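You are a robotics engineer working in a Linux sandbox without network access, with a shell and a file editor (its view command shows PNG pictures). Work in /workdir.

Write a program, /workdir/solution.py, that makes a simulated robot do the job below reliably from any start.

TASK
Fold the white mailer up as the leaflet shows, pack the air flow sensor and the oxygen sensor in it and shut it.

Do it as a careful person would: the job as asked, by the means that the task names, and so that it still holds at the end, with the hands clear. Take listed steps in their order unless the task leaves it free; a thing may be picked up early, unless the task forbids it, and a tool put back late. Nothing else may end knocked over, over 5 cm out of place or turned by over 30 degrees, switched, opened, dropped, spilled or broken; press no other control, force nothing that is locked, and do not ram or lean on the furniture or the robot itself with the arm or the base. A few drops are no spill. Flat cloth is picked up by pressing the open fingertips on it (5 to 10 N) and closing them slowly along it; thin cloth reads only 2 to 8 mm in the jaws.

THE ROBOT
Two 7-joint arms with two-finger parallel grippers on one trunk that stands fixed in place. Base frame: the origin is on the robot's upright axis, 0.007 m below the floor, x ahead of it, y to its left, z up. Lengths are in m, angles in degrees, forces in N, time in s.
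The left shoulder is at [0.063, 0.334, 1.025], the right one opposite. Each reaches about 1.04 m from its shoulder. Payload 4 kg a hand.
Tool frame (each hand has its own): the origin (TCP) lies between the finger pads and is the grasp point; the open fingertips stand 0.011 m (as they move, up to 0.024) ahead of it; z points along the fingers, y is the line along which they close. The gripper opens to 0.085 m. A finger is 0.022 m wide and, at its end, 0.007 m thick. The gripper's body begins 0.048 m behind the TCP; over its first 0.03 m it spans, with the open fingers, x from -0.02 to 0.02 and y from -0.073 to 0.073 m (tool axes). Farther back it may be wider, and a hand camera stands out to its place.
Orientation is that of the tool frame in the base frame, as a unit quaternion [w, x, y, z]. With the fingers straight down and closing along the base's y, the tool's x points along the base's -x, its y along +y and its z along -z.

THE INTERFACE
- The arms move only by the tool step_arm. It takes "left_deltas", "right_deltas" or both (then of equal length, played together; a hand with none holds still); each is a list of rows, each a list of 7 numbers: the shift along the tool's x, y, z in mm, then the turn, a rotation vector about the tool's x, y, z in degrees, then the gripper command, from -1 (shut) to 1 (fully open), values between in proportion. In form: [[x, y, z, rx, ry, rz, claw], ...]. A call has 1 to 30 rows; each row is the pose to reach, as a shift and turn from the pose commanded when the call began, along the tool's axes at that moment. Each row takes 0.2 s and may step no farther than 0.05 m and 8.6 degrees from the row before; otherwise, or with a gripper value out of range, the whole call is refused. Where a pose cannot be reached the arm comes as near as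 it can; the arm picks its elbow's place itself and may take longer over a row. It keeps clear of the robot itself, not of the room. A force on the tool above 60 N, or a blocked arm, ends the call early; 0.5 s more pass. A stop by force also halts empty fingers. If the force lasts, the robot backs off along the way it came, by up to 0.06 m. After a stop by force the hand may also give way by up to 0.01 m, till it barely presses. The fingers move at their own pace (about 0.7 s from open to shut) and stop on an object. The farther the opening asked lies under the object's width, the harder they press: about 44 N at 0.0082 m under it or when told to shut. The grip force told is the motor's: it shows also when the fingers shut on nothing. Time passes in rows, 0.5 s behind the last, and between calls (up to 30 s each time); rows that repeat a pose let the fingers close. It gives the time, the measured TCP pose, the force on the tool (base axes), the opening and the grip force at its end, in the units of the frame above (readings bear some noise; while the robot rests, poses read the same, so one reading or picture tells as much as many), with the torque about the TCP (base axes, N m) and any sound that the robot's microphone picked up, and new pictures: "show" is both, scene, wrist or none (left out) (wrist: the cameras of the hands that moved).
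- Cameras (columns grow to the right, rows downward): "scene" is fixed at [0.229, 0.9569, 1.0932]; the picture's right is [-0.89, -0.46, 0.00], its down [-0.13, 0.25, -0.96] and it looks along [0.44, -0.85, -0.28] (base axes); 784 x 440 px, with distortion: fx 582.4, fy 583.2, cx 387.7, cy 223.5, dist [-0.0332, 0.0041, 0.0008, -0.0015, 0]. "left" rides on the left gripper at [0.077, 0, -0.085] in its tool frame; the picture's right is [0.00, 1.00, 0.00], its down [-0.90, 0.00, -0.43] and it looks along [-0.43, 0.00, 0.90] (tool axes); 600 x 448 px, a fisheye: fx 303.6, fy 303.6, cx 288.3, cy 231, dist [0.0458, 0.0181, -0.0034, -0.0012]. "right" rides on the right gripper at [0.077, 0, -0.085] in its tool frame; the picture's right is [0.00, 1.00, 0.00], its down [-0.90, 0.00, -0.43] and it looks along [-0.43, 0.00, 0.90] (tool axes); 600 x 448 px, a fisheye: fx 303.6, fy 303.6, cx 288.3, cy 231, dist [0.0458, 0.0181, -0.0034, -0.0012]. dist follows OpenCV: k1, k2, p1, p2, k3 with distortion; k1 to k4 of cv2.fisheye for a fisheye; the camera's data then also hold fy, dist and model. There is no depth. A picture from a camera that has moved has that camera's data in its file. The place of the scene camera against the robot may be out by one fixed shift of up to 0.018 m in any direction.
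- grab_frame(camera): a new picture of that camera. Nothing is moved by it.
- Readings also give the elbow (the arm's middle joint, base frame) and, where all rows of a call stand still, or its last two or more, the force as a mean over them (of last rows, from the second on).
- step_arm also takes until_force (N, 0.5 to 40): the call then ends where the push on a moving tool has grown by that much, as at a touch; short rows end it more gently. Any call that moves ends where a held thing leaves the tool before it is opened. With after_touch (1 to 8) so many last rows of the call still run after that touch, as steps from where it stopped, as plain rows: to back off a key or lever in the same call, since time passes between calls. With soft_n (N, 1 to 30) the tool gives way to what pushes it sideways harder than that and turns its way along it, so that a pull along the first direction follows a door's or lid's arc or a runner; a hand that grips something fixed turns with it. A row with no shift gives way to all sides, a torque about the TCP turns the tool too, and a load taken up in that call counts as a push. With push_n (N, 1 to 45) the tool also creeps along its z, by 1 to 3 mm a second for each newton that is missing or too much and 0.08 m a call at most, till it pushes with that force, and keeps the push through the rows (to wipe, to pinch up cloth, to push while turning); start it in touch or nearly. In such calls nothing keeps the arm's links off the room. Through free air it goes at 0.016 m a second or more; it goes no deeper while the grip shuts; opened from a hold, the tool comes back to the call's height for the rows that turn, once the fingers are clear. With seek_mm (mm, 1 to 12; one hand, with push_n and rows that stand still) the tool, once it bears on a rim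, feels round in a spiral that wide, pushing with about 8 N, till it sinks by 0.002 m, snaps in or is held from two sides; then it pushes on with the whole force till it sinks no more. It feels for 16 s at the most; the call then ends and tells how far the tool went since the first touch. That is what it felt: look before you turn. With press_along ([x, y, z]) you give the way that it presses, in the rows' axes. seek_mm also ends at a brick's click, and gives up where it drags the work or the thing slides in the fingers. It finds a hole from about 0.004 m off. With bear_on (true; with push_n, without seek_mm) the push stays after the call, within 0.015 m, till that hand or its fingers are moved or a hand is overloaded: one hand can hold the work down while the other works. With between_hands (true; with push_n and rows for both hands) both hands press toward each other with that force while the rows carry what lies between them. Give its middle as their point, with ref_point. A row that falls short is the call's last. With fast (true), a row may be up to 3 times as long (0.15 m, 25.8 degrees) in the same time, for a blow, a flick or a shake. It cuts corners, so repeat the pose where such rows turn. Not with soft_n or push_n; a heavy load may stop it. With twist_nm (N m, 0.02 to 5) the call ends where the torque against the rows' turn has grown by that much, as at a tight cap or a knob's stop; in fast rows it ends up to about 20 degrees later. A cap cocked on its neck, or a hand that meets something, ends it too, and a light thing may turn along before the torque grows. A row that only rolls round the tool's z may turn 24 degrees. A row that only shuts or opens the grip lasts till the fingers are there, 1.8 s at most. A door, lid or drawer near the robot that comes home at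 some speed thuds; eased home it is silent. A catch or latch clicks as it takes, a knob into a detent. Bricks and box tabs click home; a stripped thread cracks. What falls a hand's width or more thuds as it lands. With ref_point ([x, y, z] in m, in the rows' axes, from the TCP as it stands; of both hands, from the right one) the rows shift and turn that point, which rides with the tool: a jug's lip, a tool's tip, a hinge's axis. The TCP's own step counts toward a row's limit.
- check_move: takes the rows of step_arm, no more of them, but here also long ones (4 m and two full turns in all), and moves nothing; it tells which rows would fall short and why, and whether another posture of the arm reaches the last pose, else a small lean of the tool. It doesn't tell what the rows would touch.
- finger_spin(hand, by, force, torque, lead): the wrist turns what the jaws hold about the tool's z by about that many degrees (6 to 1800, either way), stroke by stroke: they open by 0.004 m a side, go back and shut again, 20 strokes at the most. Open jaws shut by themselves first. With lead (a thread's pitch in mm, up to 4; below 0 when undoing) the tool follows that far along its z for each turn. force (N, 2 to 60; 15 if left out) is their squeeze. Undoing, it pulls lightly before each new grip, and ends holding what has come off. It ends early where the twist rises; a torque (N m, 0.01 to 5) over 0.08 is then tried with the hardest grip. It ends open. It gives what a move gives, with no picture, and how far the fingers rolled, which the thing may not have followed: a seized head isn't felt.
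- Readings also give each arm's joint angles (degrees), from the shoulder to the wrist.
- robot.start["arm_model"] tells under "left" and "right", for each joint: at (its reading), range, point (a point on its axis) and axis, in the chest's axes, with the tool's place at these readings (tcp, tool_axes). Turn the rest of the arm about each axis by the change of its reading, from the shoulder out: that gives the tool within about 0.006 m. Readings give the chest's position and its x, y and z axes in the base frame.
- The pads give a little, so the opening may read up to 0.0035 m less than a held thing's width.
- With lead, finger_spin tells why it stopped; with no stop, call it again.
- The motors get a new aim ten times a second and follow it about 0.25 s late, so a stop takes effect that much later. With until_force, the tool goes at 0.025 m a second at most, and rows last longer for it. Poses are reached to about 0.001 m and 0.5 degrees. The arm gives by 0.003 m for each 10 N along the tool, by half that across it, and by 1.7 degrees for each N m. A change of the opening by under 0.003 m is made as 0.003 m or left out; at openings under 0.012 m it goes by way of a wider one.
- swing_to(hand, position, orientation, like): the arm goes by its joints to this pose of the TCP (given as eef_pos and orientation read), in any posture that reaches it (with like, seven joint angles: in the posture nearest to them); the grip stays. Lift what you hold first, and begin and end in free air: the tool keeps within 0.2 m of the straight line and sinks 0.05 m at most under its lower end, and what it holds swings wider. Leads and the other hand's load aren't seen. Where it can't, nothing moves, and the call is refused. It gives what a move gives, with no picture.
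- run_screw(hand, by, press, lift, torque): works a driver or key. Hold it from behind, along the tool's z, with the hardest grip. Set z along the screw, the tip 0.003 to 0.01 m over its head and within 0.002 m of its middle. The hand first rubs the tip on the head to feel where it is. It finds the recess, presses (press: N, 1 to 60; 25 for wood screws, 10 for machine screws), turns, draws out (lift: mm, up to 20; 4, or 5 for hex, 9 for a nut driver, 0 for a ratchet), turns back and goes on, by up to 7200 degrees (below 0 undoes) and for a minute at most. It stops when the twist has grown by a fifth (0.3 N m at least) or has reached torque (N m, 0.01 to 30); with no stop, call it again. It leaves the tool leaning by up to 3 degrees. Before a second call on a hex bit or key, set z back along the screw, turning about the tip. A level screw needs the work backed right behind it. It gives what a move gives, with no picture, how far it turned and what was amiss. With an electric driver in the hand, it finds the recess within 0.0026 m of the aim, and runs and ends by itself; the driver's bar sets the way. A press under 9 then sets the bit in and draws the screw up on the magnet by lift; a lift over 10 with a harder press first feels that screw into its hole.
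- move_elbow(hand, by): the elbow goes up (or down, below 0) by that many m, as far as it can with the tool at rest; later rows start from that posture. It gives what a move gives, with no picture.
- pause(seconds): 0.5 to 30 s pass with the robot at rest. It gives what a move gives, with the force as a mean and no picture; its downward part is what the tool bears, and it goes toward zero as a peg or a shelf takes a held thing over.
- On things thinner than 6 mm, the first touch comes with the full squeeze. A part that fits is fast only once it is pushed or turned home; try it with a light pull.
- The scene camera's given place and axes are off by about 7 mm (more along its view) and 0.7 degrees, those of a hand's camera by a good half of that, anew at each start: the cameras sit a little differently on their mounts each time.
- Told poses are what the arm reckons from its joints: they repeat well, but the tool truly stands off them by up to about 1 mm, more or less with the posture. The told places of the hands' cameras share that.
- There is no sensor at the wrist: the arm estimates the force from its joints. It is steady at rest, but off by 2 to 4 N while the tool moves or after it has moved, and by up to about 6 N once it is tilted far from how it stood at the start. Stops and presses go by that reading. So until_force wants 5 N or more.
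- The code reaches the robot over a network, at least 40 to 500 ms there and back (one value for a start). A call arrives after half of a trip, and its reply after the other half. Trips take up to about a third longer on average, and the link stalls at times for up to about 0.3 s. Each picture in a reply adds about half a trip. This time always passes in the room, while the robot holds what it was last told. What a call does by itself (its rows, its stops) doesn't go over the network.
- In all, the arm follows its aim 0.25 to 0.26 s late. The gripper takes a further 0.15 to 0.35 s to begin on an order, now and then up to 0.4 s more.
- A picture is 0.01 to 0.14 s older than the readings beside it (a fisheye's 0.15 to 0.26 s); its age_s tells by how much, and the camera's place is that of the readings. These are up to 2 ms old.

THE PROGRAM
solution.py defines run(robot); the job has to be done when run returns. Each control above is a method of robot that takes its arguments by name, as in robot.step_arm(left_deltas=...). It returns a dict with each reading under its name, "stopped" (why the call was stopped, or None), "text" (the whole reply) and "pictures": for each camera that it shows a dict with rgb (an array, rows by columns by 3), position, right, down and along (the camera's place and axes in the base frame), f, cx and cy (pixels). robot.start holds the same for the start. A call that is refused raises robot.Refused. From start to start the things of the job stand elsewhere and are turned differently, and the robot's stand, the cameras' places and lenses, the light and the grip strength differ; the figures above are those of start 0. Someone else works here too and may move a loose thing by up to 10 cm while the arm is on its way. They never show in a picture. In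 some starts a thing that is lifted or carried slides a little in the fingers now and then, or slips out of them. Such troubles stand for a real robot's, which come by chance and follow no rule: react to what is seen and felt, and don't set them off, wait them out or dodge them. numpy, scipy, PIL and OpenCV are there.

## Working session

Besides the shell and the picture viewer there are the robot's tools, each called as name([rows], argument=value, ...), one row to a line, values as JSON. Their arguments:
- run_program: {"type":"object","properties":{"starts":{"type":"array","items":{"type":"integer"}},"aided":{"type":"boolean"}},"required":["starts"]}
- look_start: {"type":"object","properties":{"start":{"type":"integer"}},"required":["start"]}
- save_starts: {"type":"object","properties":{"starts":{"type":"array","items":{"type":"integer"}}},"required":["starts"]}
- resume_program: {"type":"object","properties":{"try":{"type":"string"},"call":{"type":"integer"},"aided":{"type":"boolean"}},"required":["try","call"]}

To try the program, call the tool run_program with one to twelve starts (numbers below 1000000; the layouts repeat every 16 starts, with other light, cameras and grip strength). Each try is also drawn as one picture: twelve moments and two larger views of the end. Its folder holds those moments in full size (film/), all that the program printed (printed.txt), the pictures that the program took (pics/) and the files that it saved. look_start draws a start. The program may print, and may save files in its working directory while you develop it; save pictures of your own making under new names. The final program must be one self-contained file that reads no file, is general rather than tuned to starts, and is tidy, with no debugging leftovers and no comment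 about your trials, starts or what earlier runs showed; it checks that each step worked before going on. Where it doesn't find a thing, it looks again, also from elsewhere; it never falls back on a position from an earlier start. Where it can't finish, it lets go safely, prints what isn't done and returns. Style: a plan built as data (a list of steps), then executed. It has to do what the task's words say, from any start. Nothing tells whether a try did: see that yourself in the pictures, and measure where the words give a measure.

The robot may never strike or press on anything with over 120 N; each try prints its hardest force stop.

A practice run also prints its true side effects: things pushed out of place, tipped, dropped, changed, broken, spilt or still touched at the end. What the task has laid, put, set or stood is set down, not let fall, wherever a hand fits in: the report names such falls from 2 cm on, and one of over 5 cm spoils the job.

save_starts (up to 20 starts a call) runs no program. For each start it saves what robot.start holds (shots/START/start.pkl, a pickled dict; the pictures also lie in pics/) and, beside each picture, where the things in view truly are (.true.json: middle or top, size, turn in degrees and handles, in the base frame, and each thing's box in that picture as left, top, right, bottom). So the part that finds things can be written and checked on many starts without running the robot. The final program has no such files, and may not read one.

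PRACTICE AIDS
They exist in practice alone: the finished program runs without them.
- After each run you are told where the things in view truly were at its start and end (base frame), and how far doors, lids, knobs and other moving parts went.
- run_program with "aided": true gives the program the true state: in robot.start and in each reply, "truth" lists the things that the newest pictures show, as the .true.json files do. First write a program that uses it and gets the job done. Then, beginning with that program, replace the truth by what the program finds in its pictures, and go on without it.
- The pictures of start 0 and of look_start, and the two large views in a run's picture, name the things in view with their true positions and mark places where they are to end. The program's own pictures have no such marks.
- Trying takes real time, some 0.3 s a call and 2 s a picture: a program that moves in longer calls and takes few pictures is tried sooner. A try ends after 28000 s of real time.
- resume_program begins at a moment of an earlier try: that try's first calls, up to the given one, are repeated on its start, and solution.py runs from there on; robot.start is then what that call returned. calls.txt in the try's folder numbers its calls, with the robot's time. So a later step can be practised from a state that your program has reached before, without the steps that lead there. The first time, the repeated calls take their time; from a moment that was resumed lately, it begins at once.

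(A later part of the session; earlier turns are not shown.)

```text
truly, at the start (base frame, m): white mailer middle [0.7, -0.111, 0.749], turned 112.0 degrees; air flow sensor middle [0.7, -0.383, 0.757], turned -119.0 degrees; white mailer inside top [0.696, -0.112, 0.75], turned 112.0 degrees; oxygen sensor middle [0.653, 0.222, 0.758], turned 70.0 degrees; white mailer tuck flap middle [0.483, -0.2, 0.749], turned to -0.0 degrees (shut 90.0, open 0.0); white mailer right lid wing middle [0.517, -0.086, 0.749], turned to 0.0 degrees (shut 90.0, open 0.0); white mailer right inner wall middle [0.633, 0.052, 0.749], turned to -0.0 degrees (shut 90.0, open 0.0); white mailer right back ear middle [0.588, -0.046, 0.749], turned to 0.0 degrees (shut 90.0, open 0.0); white mailer left lid wing middle [0.588, -0.258, 0.749], turned to 0.0 degrees (shut 90.0, open 0.0); white mailer right wall top middle [0.645, 0.023, 0.749], turned to -0.0 degrees (shut 90.0, open 0.0); white mailer lid middle [0.552, -0.172, 0.749], turned to -0.0 degrees (shut 90.0, open 0.0); white mailer right outer wall middle [0.657, -0.007, 0.749], turned to -0.0 degrees (shut 90.0, open 0.0); white mailer left back ear middle [0.666, -0.236, 0.749], turned to 0.0 degrees (shut 90.0, open 0.0); white mailer back wall middle [0.625, -0.142, 0.749], turned to -0.0 degrees (shut 90.0, open 0.0); white mailer right front ear middle [0.734, 0.014, 0.749], turned to -0.0 degrees (shut 90.0, open 0.0); white mailer left outer wall middle [0.743, -0.215, 0.749], turned to -0.0 degrees (shut 90.0, open 0.0)
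truly, at the end (base frame, m): white mailer left wall top middle [0.55, 0.084, 0.807], turned to 93.5 degrees (shut 90.0, open 0.0); white mailer right wall top middle [0.549, -0.077, 0.807], turned to 94.6 degrees (shut 90.0, open 0.0); white mailer left outer wall middle [0.55, 0.087, 0.778], turned to 89.5 degrees (shut 90.0, open 0.0); white mailer left lid wing middle [0.551, 0.075, 0.783], turned to 90.7 degrees (shut 90.0, open 0.0); white mailer left inner wall middle [0.55, 0.08, 0.778], turned to 85.8 degrees (shut 90.0, open 0.0); white mailer right outer wall middle [0.549, -0.08, 0.778], turned to 89.5 degrees (shut 90.0, open 0.0); white mailer right lid wing middle [0.55, -0.068, 0.783], turned to 92.2 degrees (shut 90.0, open 0.0); white mailer right inner wall middle [0.549, -0.073, 0.778], turned to 84.7 degrees (shut 90.0, open 0.0); white mailer lid middle [0.55, 0.003, 0.805], turned to 91.5 degrees (shut 90.0, open 0.0); white mailer back wall middle [0.6, 0.003, 0.778], turned to 91.1 degrees (shut 90.0, open 0.0); white mailer front wall middle [0.498, 0.004, 0.777], turned to 89.3 degrees (shut 90.0, open 0.0)
truly, parts that move: white mailer tuck flap turns from 90 (shut) to 0 (open) degrees: -0 at the start, -0 to 116 on the way, 88 at the end; white mailer right lid wing turns from 90 (shut) to 0 (open) degrees: 0 at the start, -0.9 to 155.7 on the way, 92.2 at the end; white mailer right inner wall turns from 90 (shut) to 0 (open) degrees: -0 at the start, -0 to 106 on the way, 84.7 at the end; white mailer right back ear turns from 90 (shut) to 0 (open) degrees: 0 at the start, -1.4 to 147.3 on the way, 89.5 at the end; white mailer left lid wing turns from 90 (shut) to 0 (open) degrees: 0 at the start, 0 to 153.2 on the way, 90.7 at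 the end; white mailer right wall top turns from 90 (shut) to 0 (open) degrees: -0 at the start, -0.2 to 99.5 on the way, 94.6 at the end; white mailer lid turns from 90 (shut) to 0 (open) degrees: -0 at the start, -1.7 to 91.5 on the way, 91.5 at the end; white mailer right outer wall turns from 90 (shut) to 0 (open) degrees: -0 at the start, -0 to 90.4 on the way, 89.5 at the end
Trouble in the step 'move the oxygen sensor out of the way': the fingers missed the oxygen sensor
The mailer is folded, packed and shut.

start 107: the program ran to its end; ended at 828 s after 425 calls; force stops 0; side effects: none; picture: runs/055_start107/film.png
truly, at the start (base frame, m): white mailer middle [0.566, 0.042, 0.743], turned 68.0 degrees; air flow sensor middle [0.637, -0.221, 0.75], turned 104.0 degrees; white mailer inside top [0.562, 0.044, 0.744], turned 68.0 degrees; oxygen sensor middle [0.591, 0.412, 0.752], turned -102.0 degrees; white mailer right lid wing middle [0.454, 0.189, 0.743], turned to 0.0 degrees (shut 90.0, open 0.0); white mailer right back ear middle [0.532, 0.167, 0.743], turned to 0.0 degrees (shut 90.0, open 0.0); white mailer right wall top middle [0.621, 0.176, 0.743], turned to -0.0 degrees (shut 90.0, open 0.0); white mailer right inner wall middle [0.633, 0.205, 0.743], turned to -0.0 degrees (shut 90.0, open 0.0); white mailer lid middle [0.418, 0.103, 0.743], turned to -0.0 degrees (shut 90.0, open 0.0); white mailer right outer wall middle [0.609, 0.146, 0.743], turned to -0.0 degrees (shut 90.0, open 0.0); white mailer back wall middle [0.491, 0.073, 0.743], turned to -0.0 degrees (shut 90.0, open 0.0); white mailer tuck flap middle [0.349, 0.132, 0.743], turned to -0.0 degrees (shut 90.0, open 0.0); white mailer left inner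 wall middle [0.498, -0.121, 0.743], turned to 0.0 degrees (shut 90.0, open 0.0); white mailer left wall top middle [0.51, -0.092, 0.743], turned to -0.0 degrees (shut 90.0, open 0.0); white mailer left back ear middle [0.454, -0.022, 0.743], turned to 0.0 degrees (shut 90.0, open 0.0); white mailer left outer wall middle [0.523, -0.062, 0.743], turned to -0.0 degrees (shut 90.0, open 0.0)
truly, at the end (base frame, m): white mailer left wall top middle [0.552, 0.083, 0.8], turned to 93.0 degrees (shut 90.0, open 0.0); white mailer right wall top middle [0.559, -0.078, 0.8], turned to 94.2 degrees (shut 90.0, open 0.0); white mailer left outer wall middle [0.552, 0.086, 0.772], turned to 89.5 degrees (shut 90.0, open 0.0); white mailer right outer wall middle [0.56, -0.081, 0.772], turned to 89.5 degrees (shut 90.0, open 0.0); white mailer left lid wing middle [0.553, 0.074, 0.777], turned to 91.6 degrees (shut 90.0, open 0.0); white mailer left inner wall middle [0.552, 0.079, 0.772], turned to 86.3 degrees (shut 90.0, open 0.0); white mailer right lid wing middle [0.56, -0.069, 0.777], turned to 91.6 degrees (shut 90.0, open 0.0); white mailer right inner wall middle [0.559, -0.074, 0.772], turned to 85.0 degrees (shut 90.0, open 0.0); white mailer lid middle [0.556, 0.003, 0.798], turned to 91.5 degrees (shut 90.0, open 0.0); white mailer back wall middle [0.607, 0.005, 0.772], turned to 91.1 degrees (shut 90.0, open 0.0); white mailer front wall middle [0.504, 0.0, 0.771], turned to 89.3 degrees (shut 90.0, open 0.0)
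truly, parts that move: white mailer right lid wing turns from 90 (shut) to 0 (open) degrees: 0 at the start, -1.3 to 154.6 on the way, 91.6 at the end; white mailer right back ear turns from 90 (shut) to 0 (open) degrees: 0 at the start, -1.4 to 147.7 on the way, 89.5 at the end; white mailer right wall top turns from 90 (shut) to 0 (open) degrees: -0 at the start, -0.1 to 98.7 on the way, 94.2 at the end; white mailer right inner wall turns from 90 (shut) to 0 (open) degrees: -0 at the start, -0.1 to 108.5 on the way, 85 at the end; white mailer lid turns from 90 (shut) to 0 (open) degrees: -0 at the start, -2.1 to 91.5 on the way, 91.5 at the end; white mailer right outer wall turns from 90 (shut) to 0 (open) degrees: -0 at the start, -0 to 90.4 on the way, 89.5 at the end; white mailer back wall turns from 90 (shut) to 0 (open) degrees: -0 at the start, -0.2 to 91.2 on the way, 91.1 at the end; white mailer tuck flap turns from 90 (shut) to 0 (open) degrees: -0 at the start, -0.2 to 114.4 on the way, 88.1 at the end
The mailer is folded, packed and shut.

start 108: the program ran to its end; ended at 889 s after 450 calls; force stops 0; side effects: none; picture: runs/055_start108/film.png
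truly, at the start (base frame, m): white mailer middle [0.633, 0.043, 0.744], turned 144.0 degrees; air flow sensor middle [0.767, -0.412, 0.751], turned -71.0 degrees; white mailer inside top [0.63, 0.04, 0.745], turned 144.0 degrees; oxygen sensor middle [0.49, 0.348, 0.753], turned -9.0 degrees; white mailer right inner wall middle [0.49, 0.146, 0.744], turned to -0.0 degrees (shut 90.0, open 0.0); white mailer right wall top middle [0.515, 0.128, 0.744], turned to -0.0 degrees (shut 90.0, open 0.0); white mailer right outer wall middle [0.541, 0.109, 0.744], turned to -0.0 degrees (shut 90.0, open 0.0); white mailer right front ear middle [0.596, 0.167, 0.744], turned to -0.0 degrees (shut 90.0, open 0.0); white mailer right back ear middle [0.503, 0.039, 0.744], turned to 0.0 degrees (shut 90.0, open 0.0); white mailer front wall middle [0.68, 0.108, 0.744], turned to 0.0 degrees (shut 90.0, open 0.0); white mailer back wall middle [0.586, -0.022, 0.744], turned to -0.0 degrees (shut 90.0, open 0.0); white mailer right lid wing middle [0.464, -0.032, 0.744], turned to 0.0 degrees (shut 90.0, open 0.0); white mailer lid middle [0.54, -0.086, 0.744], turned to -0.0 degrees (shut 90.0, open 0.0); white mailer left front ear middle [0.762, 0.048, 0.744], turned to -0.0 degrees (shut 90.0, open 0.0); white mailer left outer wall middle [0.724, -0.022, 0.744], turned to -0.0 degrees (shut 90.0, open 0.0); white mailer left back ear middle [0.67, -0.081, 0.744], turned to 0.0 degrees (shut 90.0, open 0.0)
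truly, at the end (base frame, m): white mailer right wall top middle [0.552, -0.081, 0.801], turned to 94.2 degrees (shut 90.0, open 0.0); white mailer left wall top middle [0.553, 0.079, 0.802], turned to 92.4 degrees (shut 90.0, open 0.0); white mailer right outer wall middle [0.552, -0.085, 0.773], turned to 89.5 degrees (shut 90.0, open 0.0); white mailer left outer wall middle [0.554, 0.082, 0.773], turned to 89.5 degrees (shut 90.0, open 0.0); white mailer right lid wing middle [0.553, -0.073, 0.778], turned to 90.8 degrees (shut 90.0, open 0.0); white mailer right inner wall middle [0.552, -0.078, 0.773], turned to 85.1 degrees (shut 90.0, open 0.0); white mailer left lid wing middle [0.554, 0.07, 0.778], turned to 91.2 degrees (shut 90.0, open 0.0); white mailer left inner wall middle [0.553, 0.075, 0.773], turned to 86.8 degrees (shut 90.0, open 0.0); white mailer lid middle [0.553, -0.001, 0.799], turned to 91.4 degrees (shut 90.0, open 0.0); white mailer back wall middle [0.604, -0.002, 0.773], turned to 91.2 degrees (shut 90.0, open 0.0); white mailer front wall middle [0.501, -0.001, 0.772], turned to 89.2 degrees (shut 90.0, open 0.0)
truly, parts that move: white mailer right inner wall turns from 90 (shut) to 0 (open) degrees: -0 at the start, -0 to 109.6 on the way, 85.1 at the end; white mailer right wall top turns from 90 (shut) to 0 (open) degrees: -0 at the start, -0.2 to 98.9 on the way, 94.2 at the end; white mailer right outer wall turns from 90 (shut) to 0 (open) degrees: -0 at the start, -0 to 90.4 on the way, 89.5 at the end; white mailer right front ear turns from 90 (shut) to 0 (open) degrees: -0 at the start, -2.7 to 150.1 on the way, 89.4 at the end; white mailer right back ear turns from 90 (shut) to 0 (open) degrees: 0 at the start, -1.4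 to 142.9 on the way, 89.5 at the end; white mailer front wall turns from 90 (shut) to 0 (open) degrees: 0 at the start, 0 to 135.8 on the way, 89.2 at the end; white mailer back wall turns from 90 (shut) to 0 (open) degrees: -0 at the start, -0 to 91.2 on the way, 91.2 at the end; white mailer right lid wing turns from 90 (shut) to 0 (open) degrees: 0 at the start, -1.2 to 153.5 on the way, 90.8 at the end
The mailer is folded, packed and shut.

start 109: the program ran to its end; ended at 946 s after 423 calls; force stops 0; side effects: none; picture: runs/055_start109/film.png
truly, at the start (base frame, m): white mailer middle [0.622, -0.294, 0.733], turned -9.0 degrees; air flow sensor middle [0.546, -0.469, 0.741], turned 123.0 degrees; white mailer inside top [0.622, -0.291, 0.735], turned -9.0 degrees; oxygen sensor middle [0.637, 0.16, 0.743], turned 47.0 degrees; white mailer left front ear middle [0.508, -0.356, 0.733], turned to -0.0 degrees (shut 90.0, open 0.0); white mailer front wall middle [0.609, -0.374, 0.733], turned to 0.0 degrees (shut 90.0, open 0.0); white mailer left outer wall middle [0.511, -0.276, 0.733], turned to -0.0 degrees (shut 90.0, open 0.0); white mailer left wall top middle [0.479, -0.271, 0.733], turned to -0.0 degrees (shut 90.0, open 0.0); white mailer left inner wall middle [0.448, -0.266, 0.733], turned to -0.0 degrees (shut 90.0, open 0.0); white mailer left back ear middle [0.533, -0.2, 0.733], turned to 0.0 degrees (shut 90.0, open 0.0); white mailer right front ear middle [0.71, -0.389, 0.733], turned to -0.0 degrees (shut 90.0, open 0.0); white mailer back wall middle [0.635, -0.215, 0.733], turned to -0.0 degrees (shut 90.0, open 0.0); white mailer right outer wall middle [0.733, -0.313, 0.733], turned to -0.0 degrees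 (shut 90.0, open 0.0); white mailer right wall top middle [0.765, -0.318, 0.733], turned to -0.0 degrees (shut 90.0, open 0.0); white mailer left lid wing middle [0.556, -0.122, 0.733], turned to 0.0 degrees (shut 90.0, open 0.0); white mailer right back ear middle [0.735, -0.233, 0.733], turned to 0.0 degrees (shut 90.0, open 0.0)
truly, at the end (base frame, m): white mailer left wall top middle [0.558, 0.082, 0.791], turned to 91.9 degrees (shut 90.0, open 0.0); white mailer right wall top middle [0.564, -0.078, 0.791], turned to 94.5 degrees (shut 90.0, open 0.0); white mailer left outer wall middle [0.557, 0.086, 0.763], turned to 89.5 degrees (shut 90.0, open 0.0); white mailer right outer wall middle [0.564, -0.081, 0.763], turned to 89.5 degrees (shut 90.0, open 0.0); white mailer left lid wing middle [0.559, 0.074, 0.768], turned to 90.2 degrees (shut 90.0, open 0.0); white mailer left inner wall middle [0.558, 0.079, 0.763], turned to 87.4 degrees (shut 90.0, open 0.0); white mailer right inner wall middle [0.564, -0.074, 0.763], turned to 84.8 degrees (shut 90.0, open 0.0); white mailer right lid wing middle [0.564, -0.069, 0.768], turned to 92.2 degrees (shut 90.0, open 0.0); white mailer lid middle [0.561, 0.002, 0.789], turned to 91.5 degrees (shut 90.0, open 0.0); white mailer front wall middle [0.509, 0.0, 0.762], turned to 89.3 degrees (shut 90.0, open 0.0); white mailer back wall middle [0.612, 0.004, 0.762], turned to 91.1 degrees (shut 90.0, open 0.0)
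truly, parts that move: white mailer left front ear turns from 90 (shut) to 0 (open) degrees: -0 at the start, -0.1 to 152.9 on the way, 89.4 at the end; white mailer front wall turns from 90 (shut) to 0 (open) degrees: 0 at the start, 0 to 134 on the way, 89.3 at the end; white mailer left outer wall turns from 90 (shut) to 0 (open) degrees: -0 at the start, -0 to 90.4 on the way, 89.5 at the end; white mailer left wall top turns from 90 (shut) to 0 (open) degrees: -0 at the start, -0.3 to 99.6 on the way, 91.9 at the end; white mailer left inner wall turns from 90 (shut) to 0 (open) degrees: -0 at the start, -0 to 106.3 on the way, 87.4 at the end; white mailer left back ear turns from 90 (shut) to 0 (open) degrees: 0 at the start, -1.3 to 151.7 on the way, 89.4 at the end; white mailer right front ear turns from 90 (shut) to 0 (open) degrees: -0 at the start, -0 to 150.6 on the way, 89.4 at the end; white mailer back wall turns from 90 (shut) to 0 (open) degrees: -0 at the start, -0 to 91.5 on the way, 91.1 at the end
Trouble in the step 'pack the air flow sensor': the air flow sensor slipped out of the fingers
The mailer is folded, packed and shut.

start 110: the program ran to its end; ended at 801 s after 424 calls; force stops 0; side effects: none; picture: runs/055_start110/film.png
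truly, at the start (base frame, m): white mailer middle [0.642, -0.181, 0.734], turned 31.0 degrees; air flow sensor middle [0.74, -0.378, 0.742], turned 105.0 degrees; white mailer inside top [0.64, -0.177, 0.736], turned 31.0 degrees; oxygen sensor middle [0.703, 0.193, 0.744], turned -160.0 degrees; white mailer left inner wall middle [0.492, -0.273, 0.734], turned to -0.0 degrees (shut 90.0, open 0.0); white mailer left wall top middle [0.519, -0.256, 0.734], turned to -0.0 degrees (shut 90.0, open 0.0); white mailer left outer wall middle [0.546, -0.239, 0.734], turned to -0.0 degrees (shut 90.0, open 0.0); white mailer left front ear middle [0.596, -0.302, 0.734], turned to -0.0 degrees (shut 90.0, open 0.0); white mailer left back ear middle [0.514, -0.167, 0.734], turned to 0.0 degrees (shut 90.0, open 0.0); white mailer left lid wing middle [0.479, -0.093, 0.734], turned to 0.0 degrees (shut 90.0, open 0.0); white mailer front wall middle [0.684, -0.249, 0.734], turned to 0.0 degrees (shut 90.0, open 0.0); white mailer back wall middle [0.6, -0.112, 0.734], turned to -0.0 degrees (shut 90.0, open 0.0); white mailer lid middle [0.559, -0.045, 0.734], turned to -0.0 degrees (shut 90.0, open 0.0)
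truly, at the end (base frame, m): white mailer middle [0.554, 0.0, 0.734], turned -90.0 degrees; white mailer right wall top middle [0.554, -0.08, 0.792], turned to 94.1 degrees (shut 90.0, open 0.0); white mailer left wall top middle [0.554, 0.08, 0.792], turned to 92.7 degrees (shut 90.0, open 0.0); white mailer right outer wall middle [0.554, -0.084, 0.764], turned to 89.5 degrees (shut 90.0, open 0.0); white mailer left outer wall middle [0.554, 0.083, 0.764], turned to 89.5 degrees (shut 90.0, open 0.0); white mailer right lid wing middle [0.555, -0.071, 0.769], turned to 92.6 degrees (shut 90.0, open 0.0); white mailer right inner wall middle [0.554, -0.077, 0.764], turned to 85.1 degrees (shut 90.0, open 0.0); white mailer left lid wing middle [0.555, 0.071, 0.769], turned to 91.8 degrees (shut 90.0, open 0.0); white mailer left inner wall middle [0.554, 0.076, 0.764], turned to 86.5 degrees (shut 90.0, open 0.0); white mailer lid middle [0.554, 0.0, 0.79], turned to 91.5 degrees (shut 90.0, open 0.0); white mailer back wall middle [0.605, 0.0, 0.763], turned to 91.1 degrees (shut 90.0, open 0.0); white mailer front wall middle [0.502, 0.0, 0.763], turned to 89.3 degrees (shut 90.0, open 0.0)
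truly, parts that move: white mailer left inner wall turns from 90 (shut) to 0 (open) degrees: -0 at the start, -0 to 108.7 on the way, 86.5 at the end; white mailer left wall top turns from 90 (shut) to 0 (open) degrees: -0 at the start, -0.2 to 99.1 on the way, 92.7 at the end; white mailer left outer wall turns from 90 (shut) to 0 (open) degrees: -0 at the start, -0 to 90.4 on the way, 89.5 at the end; white mailer left front ear turns from 90 (shut) to 0 (open) degrees: -0 at the start, -0 to 154.6 on the way, 89.4 at the end; white mailer left back ear turns from 90 (shut) to 0 (open) degrees: 0 at the start, -1.1 to 150.5 on the way, 89.4 at the end; white mailer left lid wing turns from 90 (shut) to 0 (open) degrees: 0 at the start, 0 to 155.1 on the way, 91.8 at the end; white mailer front wall turns from 90 (shut) to 0 (open) degrees: 0 at the start, 0 to 134.1 on the way, 89.3 at the end; white mailer back wall turns from 90 (shut) to 0 (open) degrees: -0 at the start, -0 to 91.1 on the way, 91.1 at the end
The mailer is folded, packed and shut.

start 111: the program ran to its end; ended at 864 s after 435 calls; force stops 0; side effects: none; picture: runs/055_start111/film.png
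truly, at the start (base frame, m): white mailer middle [0.633, 0.034, 0.734], turned 174.0 degrees; air flow sensor middle [0.579, -0.407, 0.742], turned -94.0 degrees; white mailer inside top [0.633, 0.03, 0.736], turned 174.0 degrees; oxygen sensor middle [0.662, 0.229, 0.744], turned -103.0 degrees; white mailer right front ear middle [0.54, 0.124, 0.734], turned to -0.0 degrees (shut 90.0, open 0.0); white mailer right lid wing middle [0.523, -0.115, 0.734], turned to 0.0 degrees (shut 90.0, open 0.0); white mailer right inner wall middle [0.458, 0.053, 0.734], turned to -0.0 degrees (shut 90.0, open 0.0); white mailer right wall top middle [0.489, 0.05, 0.734], turned to -0.0 degrees (shut 90.0, open 0.0); white mailer tuck flap middle [0.608, -0.199, 0.734], turned to -0.0 degrees (shut 90.0, open 0.0); white mailer right outer wall middle [0.521, 0.046, 0.734], turned to -0.0 degrees (shut 90.0, open 0.0); white mailer front wall middle [0.642, 0.114, 0.734], turned to 0.0 degrees (shut 90.0, open 0.0); white mailer lid middle [0.616, -0.125, 0.734], turned to -0.0 degrees (shut 90.0, open 0.0); white mailer right back ear middle [0.523, -0.034, 0.734], turned to 0.0 degrees (shut 90.0, open 0.0); white mailer back wall middle [0.624, -0.046, 0.734], turned to -0.0 degrees (shut 90.0, open 0.0); white mailer left lid wing middle [0.708, -0.135, 0.734], turned to 0.0 degrees (shut 90.0, open 0.0); white mailer left front ear middle [0.743, 0.101, 0.734], turned to -0.0 degrees (shut 90.0, open 0.0)
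truly, at the end (base frame, m): white mailer left wall top middle [0.555, 0.084, 0.792], turned to 92.8 degrees (shut 90.0, open 0.0); white mailer right wall top middle [0.559, -0.077, 0.792], turned to 93.7 degrees (shut 90.0, open 0.0); white mailer left outer wall middle [0.555, 0.087, 0.764], turned to 89.5 degrees (shut 90.0, open 0.0); white mailer left lid wing middle [0.556, 0.076, 0.769], turned to 88.9 degrees (shut 90.0, open 0.0); white mailer left inner wall middle [0.555, 0.08, 0.764], turned to 86.5 degrees (shut 90.0, open 0.0); white mailer right outer wall middle [0.559, -0.08, 0.764], turned to 89.5 degrees (shut 90.0, open 0.0); white mailer right lid wing middle [0.56, -0.069, 0.769], turned to 88.9 degrees (shut 90.0, open 0.0); white mailer right inner wall middle [0.559, -0.073, 0.764], turned to 85.6 degrees (shut 90.0, open 0.0); white mailer lid middle [0.557, 0.003, 0.79], turned to 91.4 degrees (shut 90.0, open 0.0); white mailer back wall middle [0.608, 0.005, 0.764], turned to 91.1 degrees (shut 90.0, open 0.0); white mailer front wall middle [0.505, 0.002, 0.763], turned to 89.3 degrees (shut 90.0, open 0.0)
truly, parts that move: white mailer right front ear turns from 90 (shut) to 0 (open) degrees: -0 at the start, -1.9 to 145.9 on the way, 89.4 at the end; white mailer right lid wing turns from 90 (shut) to 0 (open) degrees: 0 at the start, -1.3 to 154.3 on the way, 88.9 at the end; white mailer right inner wall turns from 90 (shut) to 0 (open) degrees: -0 at the start, -0 to 107.7 on the way, 85.6 at the end; white mailer right wall top turns from 90 (shut) to 0 (open) degrees: -0 at the start, -0.1 to 99.1 on the way, 93.7 at the end; white mailer tuck flap turns from 90 (shut) to 0 (open) degrees: -0 at the start, -0 to 115.6 on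 the way, 88.1 at the end; white mailer right outer wall turns from 90 (shut) to 0 (open) degrees: -0 at the start, -0.7 to 90.4 on the way, 89.5 at the end; white mailer front wall turns from 90 (shut) to 0 (open) degrees: 0 at the start, 0 to 135.3 on the way, 89.3 at the end; white mailer lid turns from 90 (shut) to 0 (open) degrees: -0 at the start, -1 to 91.4 on the way, 91.4 at the end
Trouble in the step 'fold the left ears in': the fingers of the holding hand gave way
Trouble in the step 'pack the oxygen sensor': the fingers missed the oxygen sensor
The mailer is folded, packed and shut.
```

View /workdir/runs/055_start109/film.png

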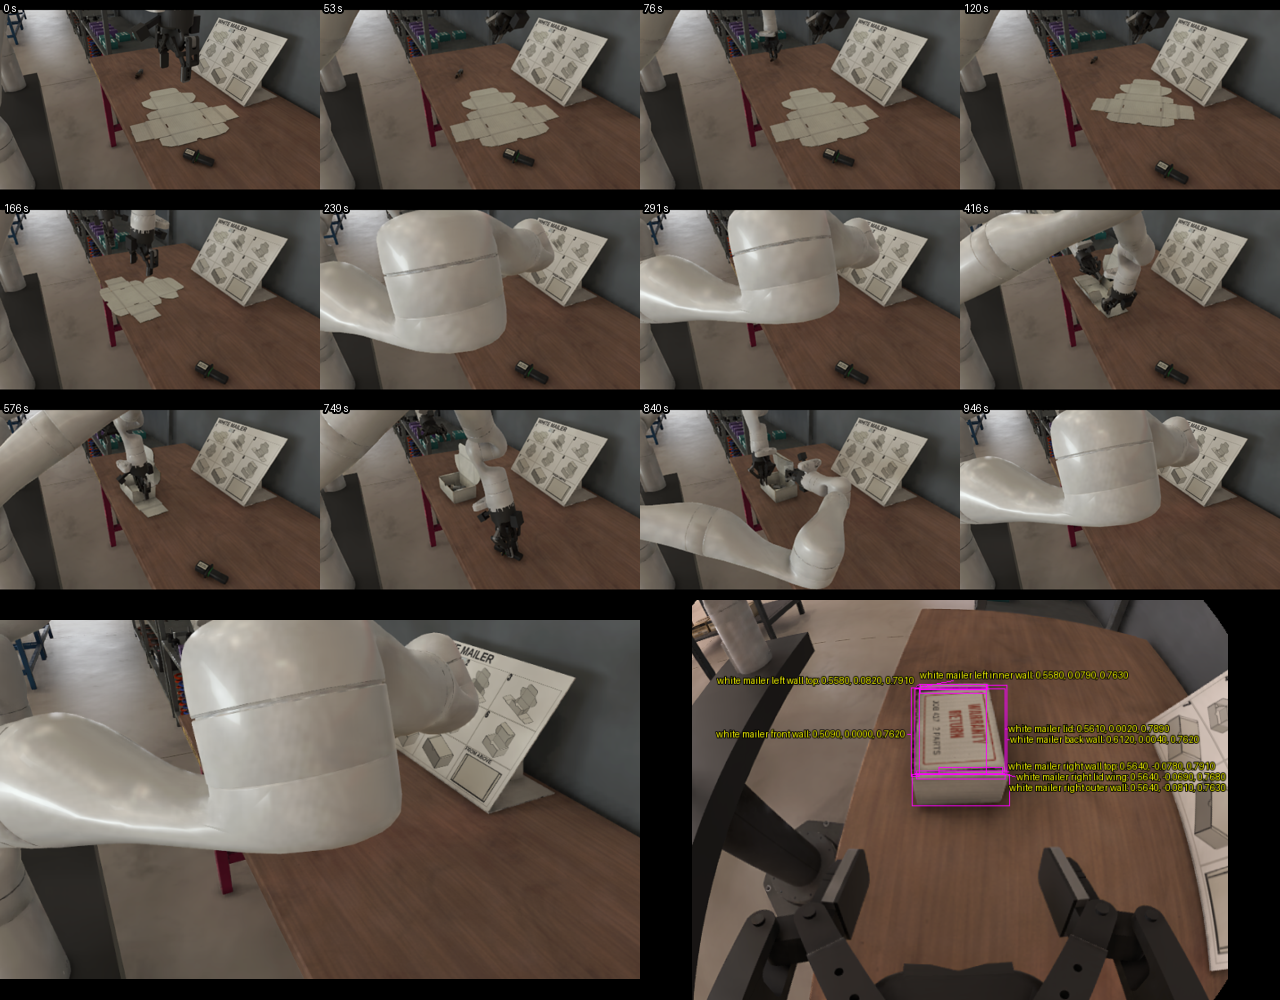

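```bash
cd /workdir; ls runs/055_start109; ls runs/055_start109/pics | tail -24; ls runs/055_start109/film; tail -5 runs/055_start109/calls.txt; cat dev/mont.py
```

```text
calls.txt
film
film.png
pics
printed.txt
solution.py
395_right.json
395_right.png
398_right.json
398_right.png
412_left.json
412_left.png
413_right.json
413_right.png
427_left.json
427_left.png
428_right.json
428_right.png
440_left.json
440_left.png
441_right.json
441_right.png
453_left.json
453_left.png
454_right.json
454_right.png
471_left.json
471_left.png
472_right.json
472_right.png
00_0s.png
01_53s.png
02_76s.png
03_120s.png
04_166s.png
05_230s.png
06_291s.png
07_416s.png
08_576s.png
09_749s.png
10_840s.png
11_946s.png
419 935.6 s grab_frame
420 941.0 s step_arm
421 942.7 s step_arm
422 943.9 s step_arm
423 945.7 s step_arm
import sys
from PIL import Image
def mont(files, out, n=3, scale=1.0):
    ims=[Image.open(f).convert('RGB') for f in files]
    ims=[i.resize((int(i.width*scale),int(i.height*scale)),Image.LANCZOS) for i in ims]
    w=max(i.width for i in ims); h=max(i.height for i in ims)
    im=Image.new('RGB',(w*n,h*((len(ims)+n-1)//n)))
    for k,i in enumerate(ims): im.paste(i,((k%n)*w,(k//n)*h))
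    im.save(out)
if __name__=='__main__':
    mont(sys.argv[4:],sys.argv[1],int(sys.argv[2]),float(sys.argv[3]))
```

```bash
cd /workdir; cat > tmp/ends.py <<'EOF'
import sys,glob
from PIL import Image,ImageDraw
runs=sorted(glob.glob(f'/workdir/runs/{sys.argv[1]}_*'))
W,H=200,200
im=Image.new('RGB',(W*8,H*((len(runs)+1)//2)))
for k,d in enumerate(runs):
    p=sorted(glob.glob(d+'/pics/*.png'))[-4:]
    for j,f in enumerate(p):
        i=Image.open(f).convert('RGB')
        i=i.crop((190,50,400,260) if j<2 else (170,40,430,300)).resize((W,H),Image.LANCZOS)
        ImageDraw.Draw(i).text((3,3),d[-3:]+' '+f.split('/')[-1][:-4],fill=(255,255,0))
        im.paste(i,((k%2*4+j)*W,k//2*H))
im.save('/workdir/tmp/ends.png')
EOF
python3 tmp/ends.py 055
```

```text
(no output)
```

View /workdir/tmp/ends.png

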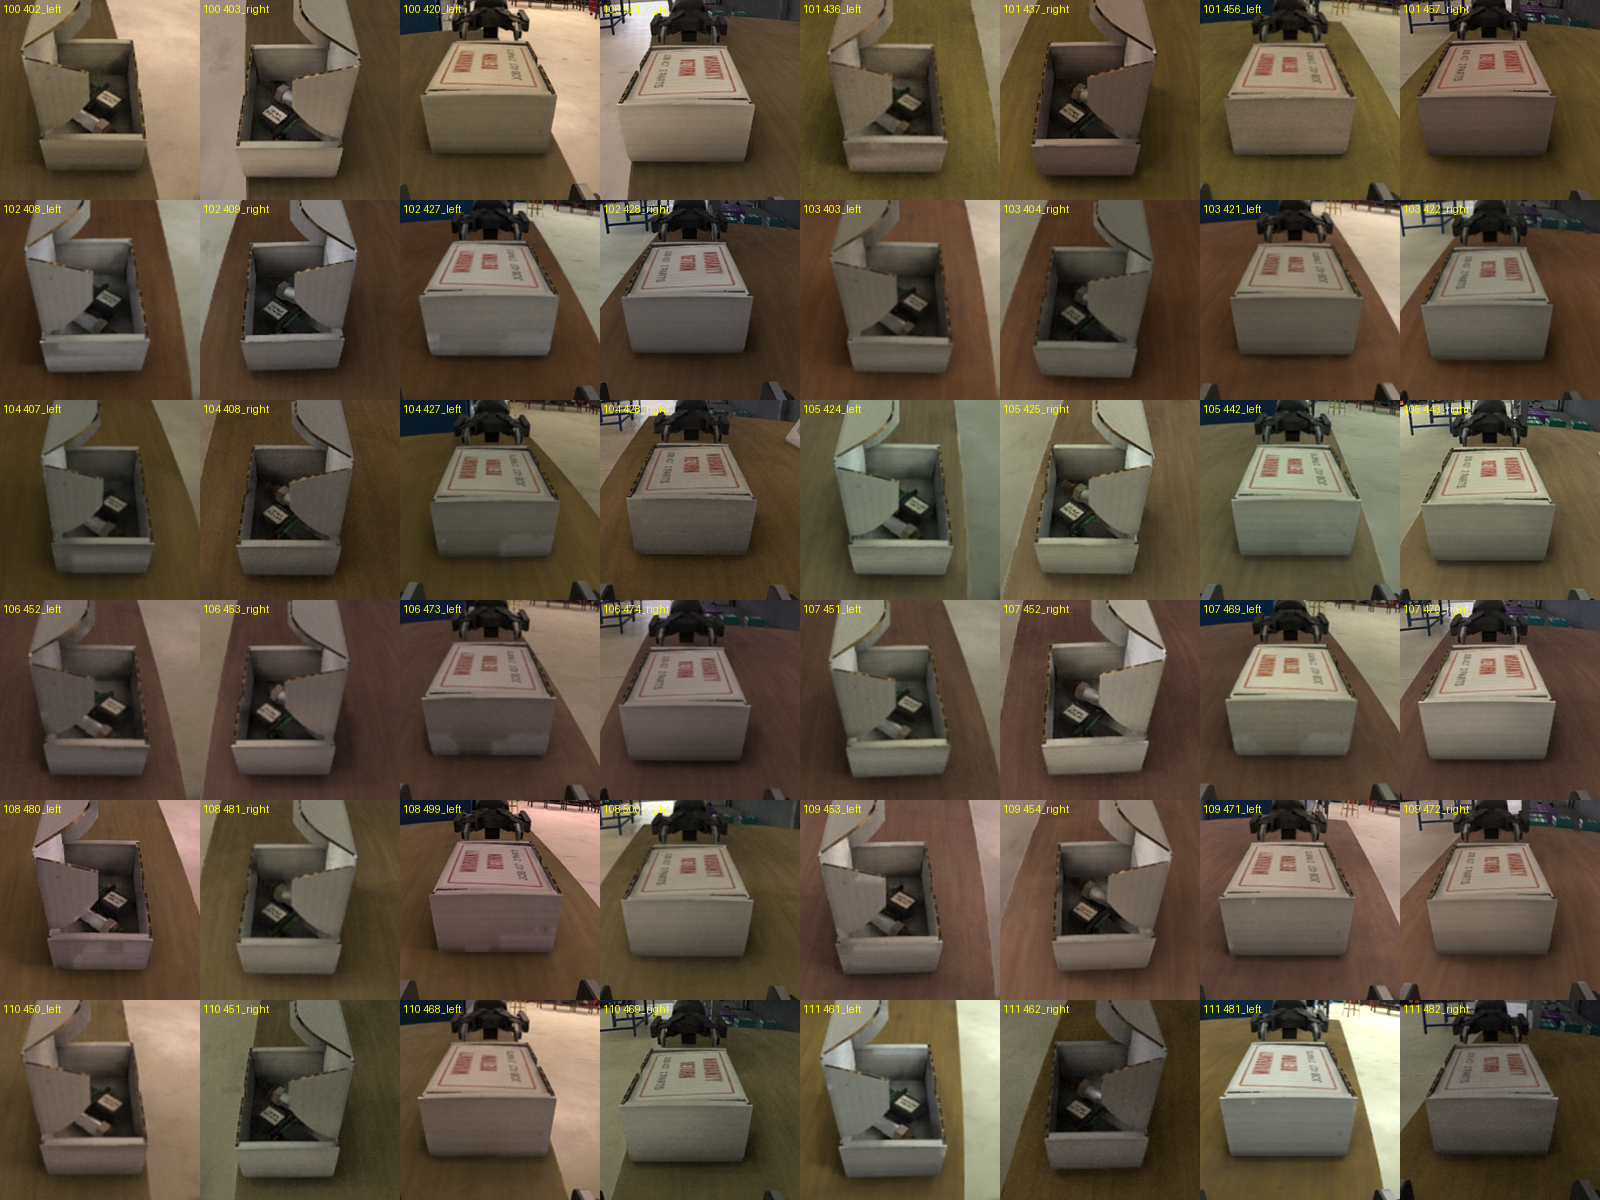

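run_program(starts=[112,113,114,115,2000,2001,2002,2003,50005,50011,50013,50015])

```text
start 112: the program ran to its end; ended at 845 s after 419 calls; force stops 0; side effects: none; picture: runs/056_start112/film.png
truly, at the start (base frame, m): white mailer middle [0.538, 0.216, 0.749], turned -48.0 degrees; air flow sensor middle [0.629, -0.16, 0.756], turned 28.0 degrees; white mailer inside top [0.541, 0.219, 0.75], turned -48.0 degrees; oxygen sensor middle [0.621, 0.55, 0.758], turned -50.0 degrees; white mailer left inner wall middle [0.419, 0.346, 0.749], turned to -0.0 degrees (shut 90.0, open 0.0); white mailer left wall top middle [0.44, 0.323, 0.749], turned to -0.0 degrees (shut 90.0, open 0.0); white mailer left back ear middle [0.527, 0.345, 0.749], turned to 0.0 degrees (shut 90.0, open 0.0); white mailer left outer wall middle [0.462, 0.299, 0.749], turned to -0.0 degrees (shut 90.0, open 0.0); white mailer left lid wing middle [0.593, 0.392, 0.749], turned to 0.0 degrees (shut 90.0, open 0.0); white mailer left front ear middle [0.41, 0.238, 0.749], turned to -0.0 degrees (shut 90.0, open 0.0); white mailer front wall middle [0.478, 0.162, 0.749], turned to 0.0 degrees (shut 90.0, open 0.0); white mailer right front ear middle [0.548, 0.087, 0.749], turned to -0.0 degrees (shut 90.0, open 0.0); white mailer back wall middle [0.597, 0.27, 0.749], turned to -0.0 degrees (shut 90.0, open 0.0); white mailer lid middle [0.655, 0.324, 0.749], turned to -0.0 degrees (shut 90.0, open 0.0); white mailer tuck flap middle [0.711, 0.374, 0.749], turned to -0.0 degrees (shut 90.0, open 0.0); white mailer right outer wall middle [0.614, 0.133, 0.749], turned to -0.0 degrees (shut 90.0, open 0.0)
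truly, at the end (base frame, m): white mailer left wall top middle [0.551, 0.081, 0.806], turned to 92.4 degrees (shut 90.0, open 0.0); white mailer right wall top middle [0.557, -0.079, 0.806], turned to 94.3 degrees (shut 90.0, open 0.0); white mailer left outer wall middle [0.551, 0.084, 0.778], turned to 89.5 degrees (shut 90.0, open 0.0); white mailer right outer wall middle [0.557, -0.083, 0.778], turned to 89.5 degrees (shut 90.0, open 0.0); white mailer left lid wing middle [0.553, 0.073, 0.783], turned to 90.7 degrees (shut 90.0, open 0.0); white mailer left inner wall middle [0.552, 0.077, 0.778], turned to 86.9 degrees (shut 90.0, open 0.0); white mailer right lid wing middle [0.558, -0.071, 0.783], turned to 90.4 degrees (shut 90.0, open 0.0); white mailer right inner wall middle [0.557, -0.076, 0.778], turned to 85.0 degrees (shut 90.0, open 0.0); white mailer lid middle [0.555, 0.001, 0.804], turned to 91.5 degrees (shut 90.0, open 0.0); white mailer back wall middle [0.605, 0.003, 0.778], turned to 91.1 degrees (shut 90.0, open 0.0); white mailer front wall middle [0.502, -0.001, 0.777], turned to 89.3 degrees (shut 90.0, open 0.0); leaflet middle [0.979, 0.27, 0.88], turned -90.0 degrees
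truly, parts that move: white mailer left inner wall turns from 90 (shut) to 0 (open) degrees: -0 at the start, -0 to 105.5 on the way, 86.9 at the end; white mailer left wall top turns from 90 (shut) to 0 (open) degrees: -0 at the start, -0.2 to 99.3 on the way, 92.4 at the end; white mailer left back ear turns from 90 (shut) to 0 (open) degrees: 0 at the start, -1.3 to 150.7 on the way, 89.4 at the end; white mailer left outer wall turns from 90 (shut) to 0 (open) degrees: -0 at the start, -0 to 90.5 on the way, 89.5 at the end; white mailer left lid wing turns from 90 (shut) to 0 (open) degrees: 0 at the start, -1.4 to 153.7 on the way, 90.7 at the end; white mailer left front ear turns from 90 (shut) to 0 (open) degrees: -0 at the start, -2.3 to 155.9 on the way, 89.4 at the end; white mailer front wall turns from 90 (shut) to 0 (open) degrees: 0 at the start, 0 to 135.6 on the way, 89.3 at the end; white mailer right front ear turns from 90 (shut) to 0 (open) degrees: -0 at the start, -2.3 to 149.3 on the way, 89.4 at the end
Trouble in the step 'move the air flow sensor out of the way': the fingers missed the air flow sensor
The mailer is folded, packed and shut.

start 113: the program ran to its end; ended at 857 s after 431 calls; force stops 0; side effects: none; picture: runs/056_start113/film.png
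truly, at the start (base frame, m): white mailer middle [0.625, -0.139, 0.751], turned 21.0 degrees; air flow sensor middle [0.682, -0.414, 0.759], turned -133.0 degrees; white mailer inside top [0.623, -0.136, 0.752], turned 21.0 degrees; oxygen sensor middle [0.851, 0.069, 0.76], turned -122.0 degrees; white mailer tuck flap middle [0.539, 0.079, 0.751], turned to -0.0 degrees (shut 90.0, open 0.0); white mailer left lid wing middle [0.48, -0.024, 0.751], turned to 0.0 degrees (shut 90.0, open 0.0); white mailer lid middle [0.567, 0.009, 0.751], turned to -0.0 degrees (shut 90.0, open 0.0); white mailer left inner wall middle [0.461, -0.204, 0.751], turned to -0.0 degrees (shut 90.0, open 0.0); white mailer left wall top middle [0.49, -0.192, 0.751], turned to -0.0 degrees (shut 90.0, open 0.0); white mailer left front ear middle [0.558, -0.25, 0.751], turned to -0.0 degrees (shut 90.0, open 0.0); white mailer left back ear middle [0.501, -0.103, 0.751], turned to 0.0 degrees (shut 90.0, open 0.0); white mailer left outer wall middle [0.52, -0.18, 0.751], turned to -0.0 degrees (shut 90.0, open 0.0); white mailer back wall middle [0.595, -0.064, 0.751], turned to -0.0 degrees (shut 90.0, open 0.0); white mailer right lid wing middle [0.653, 0.043, 0.751], turned to 0.0 degrees (shut 90.0, open 0.0); white mailer front wall middle [0.654, -0.214, 0.751], turned to 0.0 degrees (shut 90.0, open 0.0); white mailer right back ear middle [0.691, -0.028, 0.751], turned to 0.0 degrees (shut 90.0, open 0.0)
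truly, at the end (base frame, m): white mailer left wall top middle [0.582, 0.083, 0.809], turned to 92.7 degrees (shut 90.0, open 0.0); white mailer right wall top middle [0.585, -0.078, 0.809], turned to 94.0 degrees (shut 90.0, open 0.0); white mailer left outer wall middle [0.582, 0.086, 0.78], turned to 89.5 degrees (shut 90.0, open 0.0); white mailer right outer wall middle [0.585, -0.081, 0.78], turned to 89.5 degrees (shut 90.0, open 0.0); white mailer left lid wing middle [0.583, 0.075, 0.786], turned to 88.9 degrees (shut 90.0, open 0.0); white mailer left inner wall middle [0.582, 0.079, 0.781], turned to 86.5 degrees (shut 90.0, open 0.0); white mailer right lid wing middle [0.586, -0.069, 0.786], turned to 91.7 degrees (shut 90.0, open 0.0); white mailer right inner wall middle [0.585, -0.074, 0.78], turned to 85.2 degrees (shut 90.0, open 0.0); white mailer lid middle [0.584, 0.003, 0.807], turned to 91.5 degrees (shut 90.0, open 0.0); white mailer back wall middle [0.634, 0.003, 0.78], turned to 91.1 degrees (shut 90.0, open 0.0); white mailer front wall middle [0.531, 0.002, 0.78], turned to 89.3 degrees (shut 90.0, open 0.0)
truly, parts that move: white mailer tuck flap turns from 90 (shut) to 0 (open) degrees: -0 at the start, -0 to 118.6 on the way, 88.1 at the end; white mailer left lid wing turns from 90 (shut) to 0 (open) degrees: 0 at the start, 0 to 154.1 on the way, 88.9 at the end; white mailer lid turns from 90 (shut) to 0 (open) degrees: -0 at the start, -0.4 to 91.5 on the way, 91.5 at the end; white mailer left inner wall turns from 90 (shut) to 0 (open) degrees: -0 at the start, -0 to 106.5 on the way, 86.5 at the end; white mailer left wall top turns from 90 (shut) to 0 (open) degrees: -0 at the start, -0.2 to 99 on the way, 92.7 at the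 end; white mailer left front ear turns from 90 (shut) to 0 (open) degrees: -0 at the start, -0.1 to 154.7 on the way, 89.4 at the end; white mailer left back ear turns from 90 (shut) to 0 (open) degrees: 0 at the start, -1.2 to 149.7 on the way, 89.5 at the end; white mailer left outer wall turns from 90 (shut) to 0 (open) degrees: -0 at the start, -0 to 90.4 on the way, 89.5 at the end
The mailer is folded, packed and shut.

start 114: the program ran to its end; ended at 772 s after 387 calls; force stops 0; side effects: none; picture: runs/056_start114/film.png
truly, at the start (base frame, m): white mailer middle [0.618, -0.078, 0.744], turned -102.0 degrees; air flow sensor middle [0.535, -0.387, 0.752], turned 153.0 degrees; white mailer inside top [0.622, -0.079, 0.746], turned -102.0 degrees; oxygen sensor middle [0.491, 0.224, 0.754], turned -114.0 degrees; white mailer right inner wall middle [0.582, -0.251, 0.744], turned to -0.0 degrees (shut 90.0, open 0.0); white mailer right front ear middle [0.519, -0.162, 0.744], turned to -0.0 degrees (shut 90.0, open 0.0); white mailer right wall top middle [0.588, -0.22, 0.744], turned to -0.0 degrees (shut 90.0, open 0.0); white mailer left front ear middle [0.561, 0.038, 0.744], turned to -0.0 degrees (shut 90.0, open 0.0); white mailer right outer wall middle [0.595, -0.188, 0.744], turned to -0.0 degrees (shut 90.0, open 0.0); white mailer left inner wall middle [0.654, 0.094, 0.744], turned to -0.0 degrees (shut 90.0, open 0.0); white mailer left wall top middle [0.647, 0.064, 0.744], turned to -0.0 degrees (shut 90.0, open 0.0); white mailer left outer wall middle [0.641, 0.032, 0.744], turned to -0.0 degrees (shut 90.0, open 0.0); white mailer right back ear middle [0.674, -0.195, 0.744], turned to 0.0 degrees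 (shut 90.0, open 0.0); white mailer front wall middle [0.539, -0.062, 0.744], turned to 0.0 degrees (shut 90.0, open 0.0); white mailer left back ear middle [0.716, 0.006, 0.744], turned to 0.0 degrees (shut 90.0, open 0.0); white mailer back wall middle [0.697, -0.095, 0.744], turned to -0.0 degrees (shut 90.0, open 0.0)
truly, at the end (base frame, m): white mailer middle [0.549, -0.001, 0.744], turned -90.0 degrees; white mailer right wall top middle [0.549, -0.081, 0.802], turned to 94.3 degrees (shut 90.0, open 0.0); white mailer left wall top middle [0.549, 0.079, 0.802], turned to 93.0 degrees (shut 90.0, open 0.0); white mailer right outer wall middle [0.549, -0.085, 0.774], turned to 89.5 degrees (shut 90.0, open 0.0); white mailer left outer wall middle [0.549, 0.082, 0.774], turned to 89.5 degrees (shut 90.0, open 0.0); white mailer right lid wing middle [0.55, -0.073, 0.779], turned to 91.2 degrees (shut 90.0, open 0.0); white mailer right inner wall middle [0.549, -0.077, 0.774], turned to 85.0 degrees (shut 90.0, open 0.0); white mailer left inner wall middle [0.549, 0.075, 0.774], turned to 86.3 degrees (shut 90.0, open 0.0); white mailer left lid wing middle [0.55, 0.07, 0.779], turned to 92.2 degrees (shut 90.0, open 0.0); white mailer lid middle [0.549, -0.001, 0.8], turned to 91.4 degrees (shut 90.0, open 0.0); white mailer back wall middle [0.6, -0.001, 0.774], turned to 91.2 degrees (shut 90.0, open 0.0); white mailer front wall middle [0.497, -0.001, 0.773], turned to 89.2 degrees (shut 90.0, open 0.0)
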